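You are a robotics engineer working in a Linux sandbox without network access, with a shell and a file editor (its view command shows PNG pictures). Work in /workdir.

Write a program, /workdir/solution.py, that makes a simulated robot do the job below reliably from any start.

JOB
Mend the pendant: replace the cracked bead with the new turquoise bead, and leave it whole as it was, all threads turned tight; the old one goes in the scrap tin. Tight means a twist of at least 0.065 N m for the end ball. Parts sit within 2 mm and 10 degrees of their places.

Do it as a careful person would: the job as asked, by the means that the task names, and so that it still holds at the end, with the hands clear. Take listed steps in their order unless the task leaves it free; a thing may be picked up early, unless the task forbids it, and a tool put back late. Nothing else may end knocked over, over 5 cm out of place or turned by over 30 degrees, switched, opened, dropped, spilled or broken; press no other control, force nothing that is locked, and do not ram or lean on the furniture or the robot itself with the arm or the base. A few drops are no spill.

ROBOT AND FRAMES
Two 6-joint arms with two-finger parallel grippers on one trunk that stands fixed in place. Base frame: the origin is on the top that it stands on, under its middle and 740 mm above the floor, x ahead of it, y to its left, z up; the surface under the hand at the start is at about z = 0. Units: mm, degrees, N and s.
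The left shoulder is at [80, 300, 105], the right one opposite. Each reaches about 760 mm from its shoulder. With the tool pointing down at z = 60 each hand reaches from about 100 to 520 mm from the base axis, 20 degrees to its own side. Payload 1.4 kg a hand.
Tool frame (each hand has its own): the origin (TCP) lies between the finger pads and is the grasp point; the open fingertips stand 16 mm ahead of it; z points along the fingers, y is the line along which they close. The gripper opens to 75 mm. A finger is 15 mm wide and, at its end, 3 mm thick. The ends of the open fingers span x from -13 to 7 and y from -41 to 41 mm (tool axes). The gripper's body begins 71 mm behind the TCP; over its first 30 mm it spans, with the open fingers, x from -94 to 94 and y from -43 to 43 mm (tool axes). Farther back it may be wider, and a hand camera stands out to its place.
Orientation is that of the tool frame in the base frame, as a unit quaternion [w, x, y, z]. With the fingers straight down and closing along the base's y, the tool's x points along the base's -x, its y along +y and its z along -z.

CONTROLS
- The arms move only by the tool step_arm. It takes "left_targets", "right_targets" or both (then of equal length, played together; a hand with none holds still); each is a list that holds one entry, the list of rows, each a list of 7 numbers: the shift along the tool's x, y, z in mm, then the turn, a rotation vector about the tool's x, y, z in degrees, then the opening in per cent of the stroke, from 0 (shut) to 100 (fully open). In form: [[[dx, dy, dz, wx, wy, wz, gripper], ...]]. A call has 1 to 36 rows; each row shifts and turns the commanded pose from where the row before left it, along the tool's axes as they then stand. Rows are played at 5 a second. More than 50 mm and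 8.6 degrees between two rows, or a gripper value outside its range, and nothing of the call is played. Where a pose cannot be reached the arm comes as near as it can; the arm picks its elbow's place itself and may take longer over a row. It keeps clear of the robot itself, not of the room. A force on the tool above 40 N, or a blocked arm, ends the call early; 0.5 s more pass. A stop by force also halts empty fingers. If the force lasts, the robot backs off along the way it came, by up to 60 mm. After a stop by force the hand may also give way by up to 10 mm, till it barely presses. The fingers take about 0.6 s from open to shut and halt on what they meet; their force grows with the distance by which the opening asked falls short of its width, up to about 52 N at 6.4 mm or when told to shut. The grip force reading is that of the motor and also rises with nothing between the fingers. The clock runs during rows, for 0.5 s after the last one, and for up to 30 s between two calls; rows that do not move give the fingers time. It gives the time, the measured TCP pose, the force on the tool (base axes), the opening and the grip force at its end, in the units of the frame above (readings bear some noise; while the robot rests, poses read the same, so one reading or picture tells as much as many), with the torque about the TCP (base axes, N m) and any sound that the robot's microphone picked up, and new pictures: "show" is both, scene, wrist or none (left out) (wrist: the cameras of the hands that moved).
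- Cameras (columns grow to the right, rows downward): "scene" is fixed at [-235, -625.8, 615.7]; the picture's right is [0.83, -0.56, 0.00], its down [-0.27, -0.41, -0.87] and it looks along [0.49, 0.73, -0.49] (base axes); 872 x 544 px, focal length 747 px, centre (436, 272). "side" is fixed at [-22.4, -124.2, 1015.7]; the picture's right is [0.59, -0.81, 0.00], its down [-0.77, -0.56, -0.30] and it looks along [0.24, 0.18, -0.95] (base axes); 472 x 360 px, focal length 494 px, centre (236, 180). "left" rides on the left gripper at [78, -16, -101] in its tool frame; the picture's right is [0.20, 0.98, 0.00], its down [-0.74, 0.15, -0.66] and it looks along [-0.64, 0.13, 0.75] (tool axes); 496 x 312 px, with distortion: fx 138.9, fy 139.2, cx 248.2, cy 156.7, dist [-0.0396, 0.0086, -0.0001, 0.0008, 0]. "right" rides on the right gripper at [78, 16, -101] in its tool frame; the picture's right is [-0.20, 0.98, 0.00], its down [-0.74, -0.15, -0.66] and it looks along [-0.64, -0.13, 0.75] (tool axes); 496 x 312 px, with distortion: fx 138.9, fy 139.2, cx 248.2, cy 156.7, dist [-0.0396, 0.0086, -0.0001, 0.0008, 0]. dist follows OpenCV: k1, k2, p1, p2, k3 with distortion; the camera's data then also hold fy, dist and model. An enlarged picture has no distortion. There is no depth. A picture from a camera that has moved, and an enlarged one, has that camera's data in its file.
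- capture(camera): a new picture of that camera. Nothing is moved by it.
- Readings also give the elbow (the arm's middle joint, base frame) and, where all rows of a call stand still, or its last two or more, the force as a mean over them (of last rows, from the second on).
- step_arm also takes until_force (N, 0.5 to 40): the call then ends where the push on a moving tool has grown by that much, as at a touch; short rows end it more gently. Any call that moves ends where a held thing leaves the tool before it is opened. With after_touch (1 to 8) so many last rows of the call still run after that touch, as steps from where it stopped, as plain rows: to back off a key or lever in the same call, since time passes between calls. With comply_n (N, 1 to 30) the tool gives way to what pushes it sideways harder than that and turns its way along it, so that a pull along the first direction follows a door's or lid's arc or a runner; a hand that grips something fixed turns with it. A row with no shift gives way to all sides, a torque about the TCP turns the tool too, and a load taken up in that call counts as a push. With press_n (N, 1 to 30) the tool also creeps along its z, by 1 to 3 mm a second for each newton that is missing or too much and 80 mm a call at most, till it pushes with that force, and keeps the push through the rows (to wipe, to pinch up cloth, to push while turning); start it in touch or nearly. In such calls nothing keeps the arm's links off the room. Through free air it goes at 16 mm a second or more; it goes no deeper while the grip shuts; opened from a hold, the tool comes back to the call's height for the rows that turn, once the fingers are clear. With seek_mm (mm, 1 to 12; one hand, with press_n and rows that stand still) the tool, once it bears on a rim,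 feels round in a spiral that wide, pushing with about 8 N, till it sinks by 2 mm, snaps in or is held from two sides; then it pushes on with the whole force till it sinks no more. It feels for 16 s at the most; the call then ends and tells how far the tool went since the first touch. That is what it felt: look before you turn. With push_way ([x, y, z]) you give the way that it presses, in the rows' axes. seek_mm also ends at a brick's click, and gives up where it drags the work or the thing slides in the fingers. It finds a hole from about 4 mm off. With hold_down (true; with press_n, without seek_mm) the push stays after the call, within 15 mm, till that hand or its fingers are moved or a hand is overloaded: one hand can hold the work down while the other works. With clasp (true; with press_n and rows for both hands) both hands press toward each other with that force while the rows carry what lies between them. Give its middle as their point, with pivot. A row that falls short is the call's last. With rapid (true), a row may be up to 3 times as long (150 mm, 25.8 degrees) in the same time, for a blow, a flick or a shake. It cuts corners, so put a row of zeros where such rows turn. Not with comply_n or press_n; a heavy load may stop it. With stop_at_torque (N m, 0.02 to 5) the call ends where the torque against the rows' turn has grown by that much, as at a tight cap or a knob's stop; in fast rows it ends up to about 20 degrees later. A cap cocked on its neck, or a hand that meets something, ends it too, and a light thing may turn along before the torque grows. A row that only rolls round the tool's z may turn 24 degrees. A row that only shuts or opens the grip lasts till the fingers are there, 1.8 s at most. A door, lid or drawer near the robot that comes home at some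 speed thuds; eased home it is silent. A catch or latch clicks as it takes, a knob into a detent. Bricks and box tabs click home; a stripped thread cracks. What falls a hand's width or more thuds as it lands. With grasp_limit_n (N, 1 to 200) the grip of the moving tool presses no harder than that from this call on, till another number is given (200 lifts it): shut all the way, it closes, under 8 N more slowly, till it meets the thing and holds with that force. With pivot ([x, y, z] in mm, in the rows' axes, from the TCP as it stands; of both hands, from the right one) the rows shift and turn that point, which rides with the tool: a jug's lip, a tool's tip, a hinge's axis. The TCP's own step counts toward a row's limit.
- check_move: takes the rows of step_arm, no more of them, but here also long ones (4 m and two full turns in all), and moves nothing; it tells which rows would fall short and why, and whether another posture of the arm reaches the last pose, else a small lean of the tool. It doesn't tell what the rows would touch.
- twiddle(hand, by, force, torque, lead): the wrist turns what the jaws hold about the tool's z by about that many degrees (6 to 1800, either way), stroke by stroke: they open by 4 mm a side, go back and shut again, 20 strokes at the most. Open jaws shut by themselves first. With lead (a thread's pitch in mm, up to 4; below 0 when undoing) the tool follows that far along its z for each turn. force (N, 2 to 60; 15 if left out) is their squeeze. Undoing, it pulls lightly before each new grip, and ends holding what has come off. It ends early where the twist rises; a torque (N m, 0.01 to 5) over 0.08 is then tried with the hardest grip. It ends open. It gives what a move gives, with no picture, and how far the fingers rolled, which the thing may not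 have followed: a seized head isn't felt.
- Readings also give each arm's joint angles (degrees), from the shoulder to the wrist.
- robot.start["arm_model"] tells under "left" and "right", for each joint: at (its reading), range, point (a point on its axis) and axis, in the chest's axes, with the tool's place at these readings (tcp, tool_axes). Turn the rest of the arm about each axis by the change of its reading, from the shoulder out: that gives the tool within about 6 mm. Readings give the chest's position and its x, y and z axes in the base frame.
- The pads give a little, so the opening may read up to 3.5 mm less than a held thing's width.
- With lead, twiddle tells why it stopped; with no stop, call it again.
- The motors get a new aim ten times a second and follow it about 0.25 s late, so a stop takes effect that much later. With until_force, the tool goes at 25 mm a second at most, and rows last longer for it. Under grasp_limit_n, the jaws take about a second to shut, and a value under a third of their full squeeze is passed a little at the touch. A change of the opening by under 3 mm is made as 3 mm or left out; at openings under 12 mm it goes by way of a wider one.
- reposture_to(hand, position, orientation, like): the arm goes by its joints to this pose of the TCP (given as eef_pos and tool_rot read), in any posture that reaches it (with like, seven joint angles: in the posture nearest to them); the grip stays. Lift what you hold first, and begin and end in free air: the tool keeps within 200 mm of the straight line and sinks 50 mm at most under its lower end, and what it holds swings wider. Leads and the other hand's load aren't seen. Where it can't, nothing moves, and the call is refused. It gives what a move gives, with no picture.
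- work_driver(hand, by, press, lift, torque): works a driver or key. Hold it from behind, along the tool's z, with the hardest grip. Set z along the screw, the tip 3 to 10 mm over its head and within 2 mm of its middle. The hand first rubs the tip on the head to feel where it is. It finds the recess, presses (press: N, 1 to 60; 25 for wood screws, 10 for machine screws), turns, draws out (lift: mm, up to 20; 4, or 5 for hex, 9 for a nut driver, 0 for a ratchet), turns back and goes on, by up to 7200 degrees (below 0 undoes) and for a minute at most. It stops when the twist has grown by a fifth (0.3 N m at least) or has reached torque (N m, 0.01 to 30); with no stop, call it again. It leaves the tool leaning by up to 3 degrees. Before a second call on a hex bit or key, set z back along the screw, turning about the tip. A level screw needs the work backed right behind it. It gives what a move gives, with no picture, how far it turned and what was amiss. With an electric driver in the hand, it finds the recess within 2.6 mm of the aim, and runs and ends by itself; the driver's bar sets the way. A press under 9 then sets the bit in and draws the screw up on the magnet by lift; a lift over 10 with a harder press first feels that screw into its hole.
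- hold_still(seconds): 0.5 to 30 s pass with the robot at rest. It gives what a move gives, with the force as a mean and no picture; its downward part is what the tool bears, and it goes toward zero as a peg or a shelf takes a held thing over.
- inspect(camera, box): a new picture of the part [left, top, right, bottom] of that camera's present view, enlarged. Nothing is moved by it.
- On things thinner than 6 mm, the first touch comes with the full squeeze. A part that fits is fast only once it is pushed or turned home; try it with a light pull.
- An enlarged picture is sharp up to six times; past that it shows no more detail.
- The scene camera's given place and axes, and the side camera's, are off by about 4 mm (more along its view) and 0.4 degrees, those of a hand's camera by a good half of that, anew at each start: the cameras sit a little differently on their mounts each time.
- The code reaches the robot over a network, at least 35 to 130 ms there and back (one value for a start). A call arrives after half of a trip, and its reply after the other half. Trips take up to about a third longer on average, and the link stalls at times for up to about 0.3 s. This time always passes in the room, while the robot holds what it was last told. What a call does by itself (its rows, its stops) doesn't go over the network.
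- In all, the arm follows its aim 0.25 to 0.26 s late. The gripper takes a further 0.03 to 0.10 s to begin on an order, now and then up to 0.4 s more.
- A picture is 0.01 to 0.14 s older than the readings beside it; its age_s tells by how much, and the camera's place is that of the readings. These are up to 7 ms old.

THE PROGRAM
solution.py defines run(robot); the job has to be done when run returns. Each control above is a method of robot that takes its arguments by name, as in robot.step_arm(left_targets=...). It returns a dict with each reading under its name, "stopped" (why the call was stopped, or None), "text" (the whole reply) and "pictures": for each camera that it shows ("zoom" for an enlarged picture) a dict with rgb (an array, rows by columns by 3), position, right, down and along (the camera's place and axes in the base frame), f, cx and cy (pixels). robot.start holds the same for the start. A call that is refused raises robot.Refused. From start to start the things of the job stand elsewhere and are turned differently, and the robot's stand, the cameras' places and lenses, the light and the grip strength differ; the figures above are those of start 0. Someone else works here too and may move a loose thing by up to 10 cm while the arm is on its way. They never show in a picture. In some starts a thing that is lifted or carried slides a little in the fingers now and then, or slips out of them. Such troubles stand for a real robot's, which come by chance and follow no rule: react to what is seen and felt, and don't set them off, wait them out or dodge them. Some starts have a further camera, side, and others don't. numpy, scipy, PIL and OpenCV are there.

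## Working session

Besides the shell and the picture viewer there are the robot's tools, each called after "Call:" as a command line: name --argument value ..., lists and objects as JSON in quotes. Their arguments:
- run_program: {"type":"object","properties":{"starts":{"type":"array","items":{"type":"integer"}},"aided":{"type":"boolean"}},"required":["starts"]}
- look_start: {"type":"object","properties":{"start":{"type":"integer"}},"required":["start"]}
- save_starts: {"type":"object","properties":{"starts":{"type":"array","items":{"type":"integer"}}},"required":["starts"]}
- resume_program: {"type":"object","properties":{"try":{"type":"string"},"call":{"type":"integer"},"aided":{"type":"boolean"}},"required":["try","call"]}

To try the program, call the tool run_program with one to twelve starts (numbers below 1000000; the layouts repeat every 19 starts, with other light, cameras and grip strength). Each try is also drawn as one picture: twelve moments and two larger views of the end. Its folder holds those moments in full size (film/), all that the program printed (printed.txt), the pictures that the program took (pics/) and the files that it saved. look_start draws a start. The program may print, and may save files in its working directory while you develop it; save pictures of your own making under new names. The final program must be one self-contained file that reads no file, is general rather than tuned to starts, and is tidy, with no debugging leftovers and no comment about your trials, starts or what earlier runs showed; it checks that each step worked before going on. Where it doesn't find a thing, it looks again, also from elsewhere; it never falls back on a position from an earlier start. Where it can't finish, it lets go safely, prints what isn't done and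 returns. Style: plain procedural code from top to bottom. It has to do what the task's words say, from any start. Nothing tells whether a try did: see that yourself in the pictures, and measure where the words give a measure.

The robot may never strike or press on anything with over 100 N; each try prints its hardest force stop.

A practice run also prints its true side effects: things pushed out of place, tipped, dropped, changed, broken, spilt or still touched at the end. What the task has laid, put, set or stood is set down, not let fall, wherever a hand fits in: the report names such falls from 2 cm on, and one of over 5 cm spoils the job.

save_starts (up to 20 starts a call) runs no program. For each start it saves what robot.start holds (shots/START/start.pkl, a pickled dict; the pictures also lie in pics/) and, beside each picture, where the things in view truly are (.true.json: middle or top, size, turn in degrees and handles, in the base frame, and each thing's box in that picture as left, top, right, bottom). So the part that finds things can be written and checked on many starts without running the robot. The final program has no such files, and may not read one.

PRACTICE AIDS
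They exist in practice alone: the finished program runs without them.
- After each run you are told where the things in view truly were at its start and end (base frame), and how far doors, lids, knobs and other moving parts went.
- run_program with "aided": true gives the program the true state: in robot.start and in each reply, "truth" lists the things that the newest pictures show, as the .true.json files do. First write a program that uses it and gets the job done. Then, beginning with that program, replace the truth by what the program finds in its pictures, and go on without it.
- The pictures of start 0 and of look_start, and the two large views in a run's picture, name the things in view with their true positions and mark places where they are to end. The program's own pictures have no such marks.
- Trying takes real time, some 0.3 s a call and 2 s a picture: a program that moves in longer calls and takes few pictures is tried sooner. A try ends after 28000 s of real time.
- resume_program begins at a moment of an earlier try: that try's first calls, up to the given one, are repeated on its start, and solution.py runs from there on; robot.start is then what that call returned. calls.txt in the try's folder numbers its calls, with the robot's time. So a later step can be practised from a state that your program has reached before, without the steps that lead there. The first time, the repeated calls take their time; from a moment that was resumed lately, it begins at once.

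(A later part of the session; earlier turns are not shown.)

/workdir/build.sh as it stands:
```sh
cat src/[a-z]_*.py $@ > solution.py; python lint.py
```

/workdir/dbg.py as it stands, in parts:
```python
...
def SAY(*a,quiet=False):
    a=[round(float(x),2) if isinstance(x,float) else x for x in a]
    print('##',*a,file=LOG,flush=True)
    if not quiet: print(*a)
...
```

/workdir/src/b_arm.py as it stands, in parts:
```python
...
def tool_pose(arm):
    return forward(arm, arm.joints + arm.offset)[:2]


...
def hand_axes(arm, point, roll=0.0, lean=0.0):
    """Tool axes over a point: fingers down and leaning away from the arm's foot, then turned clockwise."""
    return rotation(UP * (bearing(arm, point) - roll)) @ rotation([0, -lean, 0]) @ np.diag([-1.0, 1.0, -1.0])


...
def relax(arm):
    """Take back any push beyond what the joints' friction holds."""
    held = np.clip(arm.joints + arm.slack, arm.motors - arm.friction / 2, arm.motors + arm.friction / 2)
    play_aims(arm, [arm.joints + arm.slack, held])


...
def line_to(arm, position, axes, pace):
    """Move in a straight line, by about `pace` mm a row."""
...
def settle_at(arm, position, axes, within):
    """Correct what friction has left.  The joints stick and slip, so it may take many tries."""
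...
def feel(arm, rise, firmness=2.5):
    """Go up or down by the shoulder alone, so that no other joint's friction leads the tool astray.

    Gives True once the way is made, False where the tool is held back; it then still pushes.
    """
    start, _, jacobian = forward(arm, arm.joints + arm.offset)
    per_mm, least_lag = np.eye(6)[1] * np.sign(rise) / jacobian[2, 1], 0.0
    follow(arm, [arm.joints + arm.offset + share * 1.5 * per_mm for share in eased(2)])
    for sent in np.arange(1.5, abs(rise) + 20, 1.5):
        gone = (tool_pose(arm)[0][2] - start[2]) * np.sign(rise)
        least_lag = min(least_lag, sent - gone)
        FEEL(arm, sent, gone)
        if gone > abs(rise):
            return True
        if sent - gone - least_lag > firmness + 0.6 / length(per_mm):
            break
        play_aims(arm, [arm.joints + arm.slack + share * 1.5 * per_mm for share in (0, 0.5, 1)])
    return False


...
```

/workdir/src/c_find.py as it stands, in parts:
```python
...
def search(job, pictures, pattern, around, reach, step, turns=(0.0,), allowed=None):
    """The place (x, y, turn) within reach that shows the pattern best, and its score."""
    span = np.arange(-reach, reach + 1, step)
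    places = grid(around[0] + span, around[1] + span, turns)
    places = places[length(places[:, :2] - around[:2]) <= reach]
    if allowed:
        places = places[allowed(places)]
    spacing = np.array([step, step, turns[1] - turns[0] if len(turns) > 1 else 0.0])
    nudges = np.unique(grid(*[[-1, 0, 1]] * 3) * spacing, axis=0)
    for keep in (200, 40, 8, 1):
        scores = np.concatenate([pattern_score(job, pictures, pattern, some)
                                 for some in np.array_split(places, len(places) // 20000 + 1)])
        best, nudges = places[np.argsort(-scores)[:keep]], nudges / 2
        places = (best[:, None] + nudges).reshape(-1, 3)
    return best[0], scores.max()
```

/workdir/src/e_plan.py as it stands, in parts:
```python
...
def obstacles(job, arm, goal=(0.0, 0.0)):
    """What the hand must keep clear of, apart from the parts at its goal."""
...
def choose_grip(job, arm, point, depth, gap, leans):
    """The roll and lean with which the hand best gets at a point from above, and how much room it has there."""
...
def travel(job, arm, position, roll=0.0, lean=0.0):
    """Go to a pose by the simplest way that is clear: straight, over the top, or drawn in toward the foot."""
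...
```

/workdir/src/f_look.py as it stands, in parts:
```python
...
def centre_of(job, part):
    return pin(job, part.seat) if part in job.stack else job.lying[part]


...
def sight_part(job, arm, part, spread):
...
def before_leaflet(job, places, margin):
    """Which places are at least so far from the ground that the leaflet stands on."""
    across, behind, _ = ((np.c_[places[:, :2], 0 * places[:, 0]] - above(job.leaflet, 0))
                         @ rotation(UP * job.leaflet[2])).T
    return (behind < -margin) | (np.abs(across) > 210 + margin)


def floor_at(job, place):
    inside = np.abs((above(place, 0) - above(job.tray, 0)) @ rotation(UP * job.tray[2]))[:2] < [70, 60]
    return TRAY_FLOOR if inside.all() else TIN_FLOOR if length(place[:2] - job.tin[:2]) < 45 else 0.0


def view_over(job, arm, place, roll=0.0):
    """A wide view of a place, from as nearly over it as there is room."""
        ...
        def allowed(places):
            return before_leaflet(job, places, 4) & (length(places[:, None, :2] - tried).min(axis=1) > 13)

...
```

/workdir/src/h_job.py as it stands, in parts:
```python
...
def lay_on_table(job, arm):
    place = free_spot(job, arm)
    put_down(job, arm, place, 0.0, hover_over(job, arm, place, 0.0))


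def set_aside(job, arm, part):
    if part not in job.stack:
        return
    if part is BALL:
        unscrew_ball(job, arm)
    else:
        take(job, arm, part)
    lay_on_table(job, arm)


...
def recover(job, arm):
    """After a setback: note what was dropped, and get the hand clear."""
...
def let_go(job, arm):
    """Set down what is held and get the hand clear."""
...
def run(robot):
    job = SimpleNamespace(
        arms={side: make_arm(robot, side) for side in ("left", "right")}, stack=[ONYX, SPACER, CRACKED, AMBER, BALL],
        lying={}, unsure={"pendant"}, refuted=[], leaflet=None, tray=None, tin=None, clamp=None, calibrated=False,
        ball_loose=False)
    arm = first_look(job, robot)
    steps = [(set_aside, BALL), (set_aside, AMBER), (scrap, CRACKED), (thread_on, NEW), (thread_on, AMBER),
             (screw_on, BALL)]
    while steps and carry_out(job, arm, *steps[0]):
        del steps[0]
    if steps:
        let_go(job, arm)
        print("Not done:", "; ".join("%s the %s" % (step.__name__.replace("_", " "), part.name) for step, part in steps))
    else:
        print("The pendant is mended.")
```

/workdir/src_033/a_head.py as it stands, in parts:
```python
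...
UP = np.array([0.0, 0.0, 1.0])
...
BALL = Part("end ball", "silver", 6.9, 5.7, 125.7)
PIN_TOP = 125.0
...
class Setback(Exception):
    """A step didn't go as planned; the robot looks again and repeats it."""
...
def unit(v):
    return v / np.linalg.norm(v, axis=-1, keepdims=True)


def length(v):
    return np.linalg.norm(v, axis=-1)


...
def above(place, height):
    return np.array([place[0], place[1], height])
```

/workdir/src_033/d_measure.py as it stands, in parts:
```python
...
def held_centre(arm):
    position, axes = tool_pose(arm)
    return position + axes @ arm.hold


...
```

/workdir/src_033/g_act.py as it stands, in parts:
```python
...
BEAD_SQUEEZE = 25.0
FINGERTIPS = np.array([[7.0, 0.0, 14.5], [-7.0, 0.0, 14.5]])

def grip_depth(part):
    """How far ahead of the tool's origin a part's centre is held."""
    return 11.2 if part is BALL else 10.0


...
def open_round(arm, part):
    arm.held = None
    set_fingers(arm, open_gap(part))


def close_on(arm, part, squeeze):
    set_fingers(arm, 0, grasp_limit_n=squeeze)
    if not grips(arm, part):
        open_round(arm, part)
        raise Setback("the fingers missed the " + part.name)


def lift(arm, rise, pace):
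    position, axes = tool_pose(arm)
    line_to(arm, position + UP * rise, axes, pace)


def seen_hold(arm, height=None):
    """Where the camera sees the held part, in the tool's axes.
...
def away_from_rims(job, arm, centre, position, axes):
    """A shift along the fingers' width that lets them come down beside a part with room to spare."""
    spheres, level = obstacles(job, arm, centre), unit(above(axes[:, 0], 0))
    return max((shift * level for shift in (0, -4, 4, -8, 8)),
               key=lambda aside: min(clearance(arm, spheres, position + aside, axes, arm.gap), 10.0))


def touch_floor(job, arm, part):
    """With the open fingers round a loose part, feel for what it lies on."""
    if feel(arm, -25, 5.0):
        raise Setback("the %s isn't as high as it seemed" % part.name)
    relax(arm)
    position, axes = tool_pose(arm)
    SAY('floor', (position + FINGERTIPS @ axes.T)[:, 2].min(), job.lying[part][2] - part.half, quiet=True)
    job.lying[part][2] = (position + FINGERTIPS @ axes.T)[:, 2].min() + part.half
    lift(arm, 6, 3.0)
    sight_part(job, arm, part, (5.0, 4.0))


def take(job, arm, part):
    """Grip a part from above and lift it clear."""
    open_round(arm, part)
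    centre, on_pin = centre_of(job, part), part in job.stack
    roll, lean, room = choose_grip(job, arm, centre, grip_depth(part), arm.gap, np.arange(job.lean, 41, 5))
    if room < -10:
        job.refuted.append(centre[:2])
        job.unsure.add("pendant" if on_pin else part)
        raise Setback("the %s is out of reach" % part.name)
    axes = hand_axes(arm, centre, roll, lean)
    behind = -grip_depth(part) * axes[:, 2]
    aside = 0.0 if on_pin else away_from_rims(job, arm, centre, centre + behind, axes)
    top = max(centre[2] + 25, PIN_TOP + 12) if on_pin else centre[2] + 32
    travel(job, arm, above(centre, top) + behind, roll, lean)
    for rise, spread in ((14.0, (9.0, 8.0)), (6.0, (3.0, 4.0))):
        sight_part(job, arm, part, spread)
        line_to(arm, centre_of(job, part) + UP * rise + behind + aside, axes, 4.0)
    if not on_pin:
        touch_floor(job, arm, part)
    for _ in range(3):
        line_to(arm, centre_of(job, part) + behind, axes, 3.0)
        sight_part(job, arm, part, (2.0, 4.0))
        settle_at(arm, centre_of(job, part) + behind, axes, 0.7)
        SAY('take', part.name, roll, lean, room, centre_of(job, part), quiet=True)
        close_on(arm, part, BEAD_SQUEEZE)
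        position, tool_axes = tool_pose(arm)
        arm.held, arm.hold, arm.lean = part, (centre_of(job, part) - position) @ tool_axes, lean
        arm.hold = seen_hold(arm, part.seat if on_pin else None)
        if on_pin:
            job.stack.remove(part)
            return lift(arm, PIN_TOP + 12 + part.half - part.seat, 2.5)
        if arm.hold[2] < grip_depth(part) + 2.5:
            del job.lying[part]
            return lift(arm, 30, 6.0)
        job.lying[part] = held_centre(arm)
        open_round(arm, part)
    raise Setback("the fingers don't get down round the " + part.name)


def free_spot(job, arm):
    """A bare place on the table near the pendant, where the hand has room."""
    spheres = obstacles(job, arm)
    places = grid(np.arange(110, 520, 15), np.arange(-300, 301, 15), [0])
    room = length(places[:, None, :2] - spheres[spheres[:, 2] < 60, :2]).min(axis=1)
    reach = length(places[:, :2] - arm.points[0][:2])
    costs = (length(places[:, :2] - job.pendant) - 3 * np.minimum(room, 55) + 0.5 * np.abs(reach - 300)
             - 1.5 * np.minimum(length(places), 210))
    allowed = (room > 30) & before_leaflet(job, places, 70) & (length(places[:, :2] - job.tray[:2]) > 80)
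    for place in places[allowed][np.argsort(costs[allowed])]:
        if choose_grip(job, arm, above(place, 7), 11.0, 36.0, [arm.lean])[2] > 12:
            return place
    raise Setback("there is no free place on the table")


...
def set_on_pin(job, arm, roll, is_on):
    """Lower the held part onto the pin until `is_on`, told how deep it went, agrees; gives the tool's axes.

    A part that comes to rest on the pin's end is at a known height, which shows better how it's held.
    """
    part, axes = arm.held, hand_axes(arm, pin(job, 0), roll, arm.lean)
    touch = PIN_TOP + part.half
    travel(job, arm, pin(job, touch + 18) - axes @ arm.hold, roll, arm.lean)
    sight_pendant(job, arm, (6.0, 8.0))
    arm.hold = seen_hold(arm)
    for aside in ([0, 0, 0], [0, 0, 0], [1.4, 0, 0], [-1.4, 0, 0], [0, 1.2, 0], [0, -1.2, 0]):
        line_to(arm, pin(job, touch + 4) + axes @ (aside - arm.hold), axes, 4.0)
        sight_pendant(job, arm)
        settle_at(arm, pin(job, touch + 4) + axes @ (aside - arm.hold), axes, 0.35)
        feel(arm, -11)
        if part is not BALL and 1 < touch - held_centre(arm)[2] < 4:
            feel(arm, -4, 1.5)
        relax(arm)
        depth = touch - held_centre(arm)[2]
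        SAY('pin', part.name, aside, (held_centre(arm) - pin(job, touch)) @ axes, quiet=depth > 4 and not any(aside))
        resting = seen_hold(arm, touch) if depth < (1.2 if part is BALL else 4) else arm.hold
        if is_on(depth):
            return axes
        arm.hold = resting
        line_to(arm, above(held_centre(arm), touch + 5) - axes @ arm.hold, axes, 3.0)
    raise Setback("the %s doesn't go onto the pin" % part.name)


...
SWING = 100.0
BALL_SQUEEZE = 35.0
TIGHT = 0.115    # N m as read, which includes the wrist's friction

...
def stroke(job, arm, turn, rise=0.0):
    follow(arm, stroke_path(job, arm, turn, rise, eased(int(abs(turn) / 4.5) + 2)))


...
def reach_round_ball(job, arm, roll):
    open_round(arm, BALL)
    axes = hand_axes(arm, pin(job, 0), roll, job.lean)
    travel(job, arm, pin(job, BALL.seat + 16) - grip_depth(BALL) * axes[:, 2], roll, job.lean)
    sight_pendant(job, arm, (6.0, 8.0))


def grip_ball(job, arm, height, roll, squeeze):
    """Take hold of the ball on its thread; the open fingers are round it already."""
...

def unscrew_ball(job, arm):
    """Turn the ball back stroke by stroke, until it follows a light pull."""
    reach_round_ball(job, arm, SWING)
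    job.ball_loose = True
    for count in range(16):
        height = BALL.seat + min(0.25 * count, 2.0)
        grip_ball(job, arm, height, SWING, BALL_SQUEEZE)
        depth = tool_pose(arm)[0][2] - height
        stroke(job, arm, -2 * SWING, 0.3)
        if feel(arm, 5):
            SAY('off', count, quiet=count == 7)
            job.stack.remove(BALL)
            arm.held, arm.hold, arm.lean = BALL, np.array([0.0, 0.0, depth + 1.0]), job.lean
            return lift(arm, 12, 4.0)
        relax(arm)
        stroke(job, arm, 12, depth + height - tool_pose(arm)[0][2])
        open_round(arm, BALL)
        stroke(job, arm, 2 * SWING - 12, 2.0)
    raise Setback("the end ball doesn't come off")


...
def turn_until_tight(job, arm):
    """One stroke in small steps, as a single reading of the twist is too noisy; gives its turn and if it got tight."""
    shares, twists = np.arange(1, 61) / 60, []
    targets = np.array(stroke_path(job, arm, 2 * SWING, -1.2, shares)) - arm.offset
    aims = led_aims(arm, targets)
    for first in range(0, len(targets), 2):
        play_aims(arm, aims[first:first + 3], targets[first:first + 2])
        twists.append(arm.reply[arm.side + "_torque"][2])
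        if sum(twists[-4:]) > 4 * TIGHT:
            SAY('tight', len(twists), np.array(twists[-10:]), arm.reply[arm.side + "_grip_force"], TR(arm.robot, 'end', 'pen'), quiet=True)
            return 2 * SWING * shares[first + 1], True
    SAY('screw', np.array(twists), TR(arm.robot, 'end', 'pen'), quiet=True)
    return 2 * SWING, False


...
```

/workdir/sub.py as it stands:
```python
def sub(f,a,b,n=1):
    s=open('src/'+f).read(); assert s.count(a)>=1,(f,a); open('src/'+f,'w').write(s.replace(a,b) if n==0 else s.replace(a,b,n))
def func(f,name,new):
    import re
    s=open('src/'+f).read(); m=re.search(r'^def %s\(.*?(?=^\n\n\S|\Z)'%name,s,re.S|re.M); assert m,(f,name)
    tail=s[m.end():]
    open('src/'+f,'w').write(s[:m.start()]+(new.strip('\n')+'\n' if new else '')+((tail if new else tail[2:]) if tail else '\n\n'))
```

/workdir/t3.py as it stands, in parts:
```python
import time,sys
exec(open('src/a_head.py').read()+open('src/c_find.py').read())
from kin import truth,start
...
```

```bash
cd /workdir && cat > /tmp/e.py <<'EOF'
from sub import *
sub('c_find.py','''        places = places[allowed(places)]
''','''        places = places[allowed(places)]
    if not len(places):
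        return np.r_[around[:2], 0.0], -np.inf
''')
sub('b_arm.py','firmness + 0.6 / length(per_mm)','firmness * (1 + 0.24 / length(per_mm))')
sub('g_act.py','feel(arm, -25, 5.0)','feel(arm, -25, 4.5)',0)
sub('g_act.py','feel(arm, -4, 1.5)','feel(arm, -4, 2.0)')
func('g_act.py','grip_depth','''
def grip_depth(part, lean):
    """How far ahead of the tool's origin a part's centre is held: the fingertips end just above its foot."""
    tilt = np.radians(lean)
    return max(FINGERTIPS[0, 2] - (part.half - 1.7 - FINGERTIPS[0, 0] * np.sin(tilt)) / np.cos(tilt), 7.5)
''')
func('g_act.py','touch_floor','''
def touch_floor(job, arm, part):
    """With the open fingers round a loose part, feel for what it lies on."""
    if feel(arm, -25, 4.5):
        raise Setback("the %s isn't as high as it seemed" % part.name)
    relax(arm)
    position, axes = tool_pose(arm)
    SAY('floor', (position + FINGERTIPS @ axes.T)[:, 2].min(), job.lying[part][2] - part.half, quiet=True)
    job.lying[part][2] = (position + FINGERTIPS @ axes.T)[:, 2].min() + part.half
    lift(arm, 7, 3.0)
    fit = sight_part(job, arm, part, (5.0, 4.0))
    SAY('by size', part.name, fit.middle - job.lying[part], quiet=True)
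''')
func('g_act.py','take','''
def take(job, arm, part):
    """Grip a part from above and lift it clear."""
    open_round(arm, part)
    centre, on_pin = centre_of(job, part), part in job.stack
    job.unsure.add("pendant" if on_pin else part)
    roll, lean, room = choose_grip(job, arm, centre, grip_depth(part, job.lean), arm.gap, np.arange(job.lean, 43, 2.5))
    if room < -10:
        job.refuted.append(centre[:2])
        raise Setback("the %s is out of reach" % part.name)
    axes = hand_axes(arm, centre, roll, lean)
    behind = -grip_depth(part, lean) * axes[:, 2]
    aside = 0.0 if on_pin else away_from_rims(job, arm, centre, centre + behind, axes)
    top = max(centre[2] + 27, PIN_TOP + 14) if on_pin else centre[2] + 34
    travel(job, arm, above(centre, top) + behind, roll, lean)
    for rise, spread in ((16.0, (9.0, 8.0)), (8.0, (3.0, 4.0))):
        sight_part(job, arm, part, spread)
        line_to(arm, centre_of(job, part) + UP * rise + behind + aside, axes, 4.0)
    if not on_pin:
        touch_floor(job, arm, part)
    for _ in range(3):
        line_to(arm, centre_of(job, part) + behind, tool_pose(arm)[1], 3.0)
        sight_part(job, arm, part, (2.0, 4.0))
        settle_at(arm, centre_of(job, part) + behind, axes, 0.7)
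        SAY('take', part.name, roll, lean, room, centre_of(job, part), quiet=True)
        close_on(arm, part, BEAD_SQUEEZE)
        position, tool_axes = tool_pose(arm)
        arm.held, arm.hold, arm.lean = part, (centre_of(job, part) - position) @ tool_axes, lean
        arm.hold = seen_hold(arm, part.seat if on_pin else None)
        if on_pin:
            job.stack.remove(part)
            job.unsure.remove("pendant")
            return lift(arm, PIN_TOP + 12 + part.half - part.seat, 2.5)
        if arm.hold[2] < grip_depth(part, lean) + 3:
            del job.lying[part]
            job.unsure.remove(part)
            return lift(arm, 30, 6.0)
        job.lying[part] = held_centre(arm)
        open_round(arm, part)
    raise Setback("the fingers don't get down round the " + part.name)
''')
sub('g_act.py','''    allowed = (room > 30) & before_leaflet(job, places, 70) & (length(places[:, :2] - job.tray[:2]) > 80)
''','''    allowed = ((room > 30) & before_leaflet(job, places, 70)
               & (length(places[:, None, :2] - [job.tray[:2], job.tin[:2]]).min(axis=1) > 70))
''')
sub('g_act.py','grip_depth(BALL)','BALL_DEPTH',0)
sub('g_act.py','''BALL_SQUEEZE = 35.0
''','''BALL_DEPTH = 11.2    # keeps the fingertips off the bead below
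BALL_SQUEEZE = 35.0
''')
func('g_act.py','unscrew_ball','''
def unscrew_ball(job, arm):
    """Turn the ball back stroke by stroke, until it follows a light pull."""
    reach_round_ball(job, arm, SWING)
    job.ball_loose = True
    for _ in range(16):
        grip_ball(job, arm, BALL.seat, SWING, BALL_SQUEEZE)
        height = tool_pose(arm)[0][2]
        stroke(job, arm, -2 * SWING, 0.3)
        if feel(arm, 5):
            SAY('off', _, quiet=_ == 7)
            job.stack.remove(BALL)
            arm.held, arm.hold, arm.lean = BALL, UP * (height - BALL.seat - 0.8), job.lean
            return lift(arm, 12, 4.0)
        relax(arm)
        stroke(job, arm, 12, height - tool_pose(arm)[0][2])
        open_round(arm, BALL)
        stroke(job, arm, 2 * SWING - 12, 2.0)
    raise Setback("the end ball doesn't come off")
''')
func('h_job.py','let_go','''
def withdraw(job, arm):
    """Set down what is held and take the hand away from the pendant."""
    for _ in range(3):
        try:
            recover(job, arm)
            if arm.held:
                lay_on_table(job, arm)
            view_over(job, arm, job.pendant + 70 * unit(arm.points[0][:2] - job.pendant))
            return
        except Setback as setback:
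            print("Setback:", setback)
''')
sub('h_job.py','''    if steps:
        let_go(job, arm)
''','''    withdraw(job, arm)
    if steps:
''')
sub('h_job.py','''print("The pendant is mended.")''','''print("The pendant is mended; the twist read at the end ball was %.2f N m." % job.twist)''')
sub('g_act.py','''        if sum(twists[-4:]) > 4 * TIGHT:
''','''        job.twist = np.mean(twists[-4:])
        if sum(twists[-4:]) > 4 * TIGHT:
''')
EOF
python /tmp/e.py; sh build.sh dbg.py; python lint.py -u | head -30; sed -n '/^def get_bearings/,/^def search_tray/p' src/f_look.py
```

```text
shadows beads in pendant_pattern
long 287
long 1071
long 1296
long 1436
long 1445
long 1448
long 1453
long 1454
long 1460
long 1461
long 1463
long 1473
long 1475
long 1481
long 1492
long 1493
def get_bearings(job, arm):
    """Find the pendant and look at it from several sides, to calibrate the arm and its camera there."""
    view, parts, fit = find_pendant(job, arm)
    job.prior, job.sightings = np.r_[arm.offset, arm.mount, arm.backlash, job.pendant], []
    views, fingers = [view], []
    note_sighting(job, arm, parts, fit)
    if not job.calibrated:
        measure_friction(arm)
    outward = unit(above(job.pendant - arm.points[0][:2], 0))
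    for back, height, roll in ((15, 168, 0), (5, 162, -95), (0, 160, -20), (0, 160, 95), (0, 158, 20)):
        travel(job, arm, pin(job, height) - back * outward, roll)
        parts = beads(job) if job.ball_loose else job.stack
        fit = measure_stack(job, arm, parts, (7.0, 8.0))
        if fit:
            note_sighting(job, arm, parts, fit)
        if not job.calibrated:
            position, axes = tool_pose(arm)
            fingers.append(hand_picture(arm, position + axes @ [5.5, 0, 16], 4.5, nominal=True))
        views.append(hand_picture(arm))
    if len(job.sightings) < 5 or not fit:
        raise Setback("the pendant isn't where it was")
    if not job.calibrated:
        find_fingertips(arm, fingers)
        calibrate(job, arm)
    views = [place_picture(arm, view) for view in views]
    job.clamp = search(job, views, CLAMP, job.pendant, 0, 2, np.arange(0, 180, 10.0))[0]
    SAY('clamp', job.clamp, job.pendant, quiet=True)
    if not job.calibrated:
        survey(job, job.views + views)
    job.calibrated, job.lean = True, stroke_lean(job, arm)
    job.unsure.discard("pendant")


def search_tray(job, views, around, reach):
```

```bash
cd /workdir && cat > dbg2.py <<'EOF'
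_take=take; DONE=[]
def take(job,arm,part):
    rng=np.random.default_rng(int(abs(arm.offset[1])*1e4))
    if part in job.lying and part not in DONE and (part is BALL or rng.random()<0.4):
        DONE.append(part); c=job.lying.pop(part); sp=obstacles(job,arm); job.lying[part]=c
        for _ in range(100):
            a=rng.uniform(0,6.283); p=c+rng.uniform(55,100)*np.array([np.cos(a),np.sin(a),0])
            if length(sp[sp[:,2]<60,:2]-p[:2]).min()>30 and before_leaflet(job,p[None],50)[0] and length(p[:2])>110 and floor_at(job,p)==floor_at(job,c) and length(p[:2]-arm.points[0][:2])<540:
                job.lying[part]=p; SAY('FAKE',part.name,c,p); break
    return _take(job,arm,part)
EOF
sh build.sh dbg.py dbg2.py
```

```text
(no output)
```

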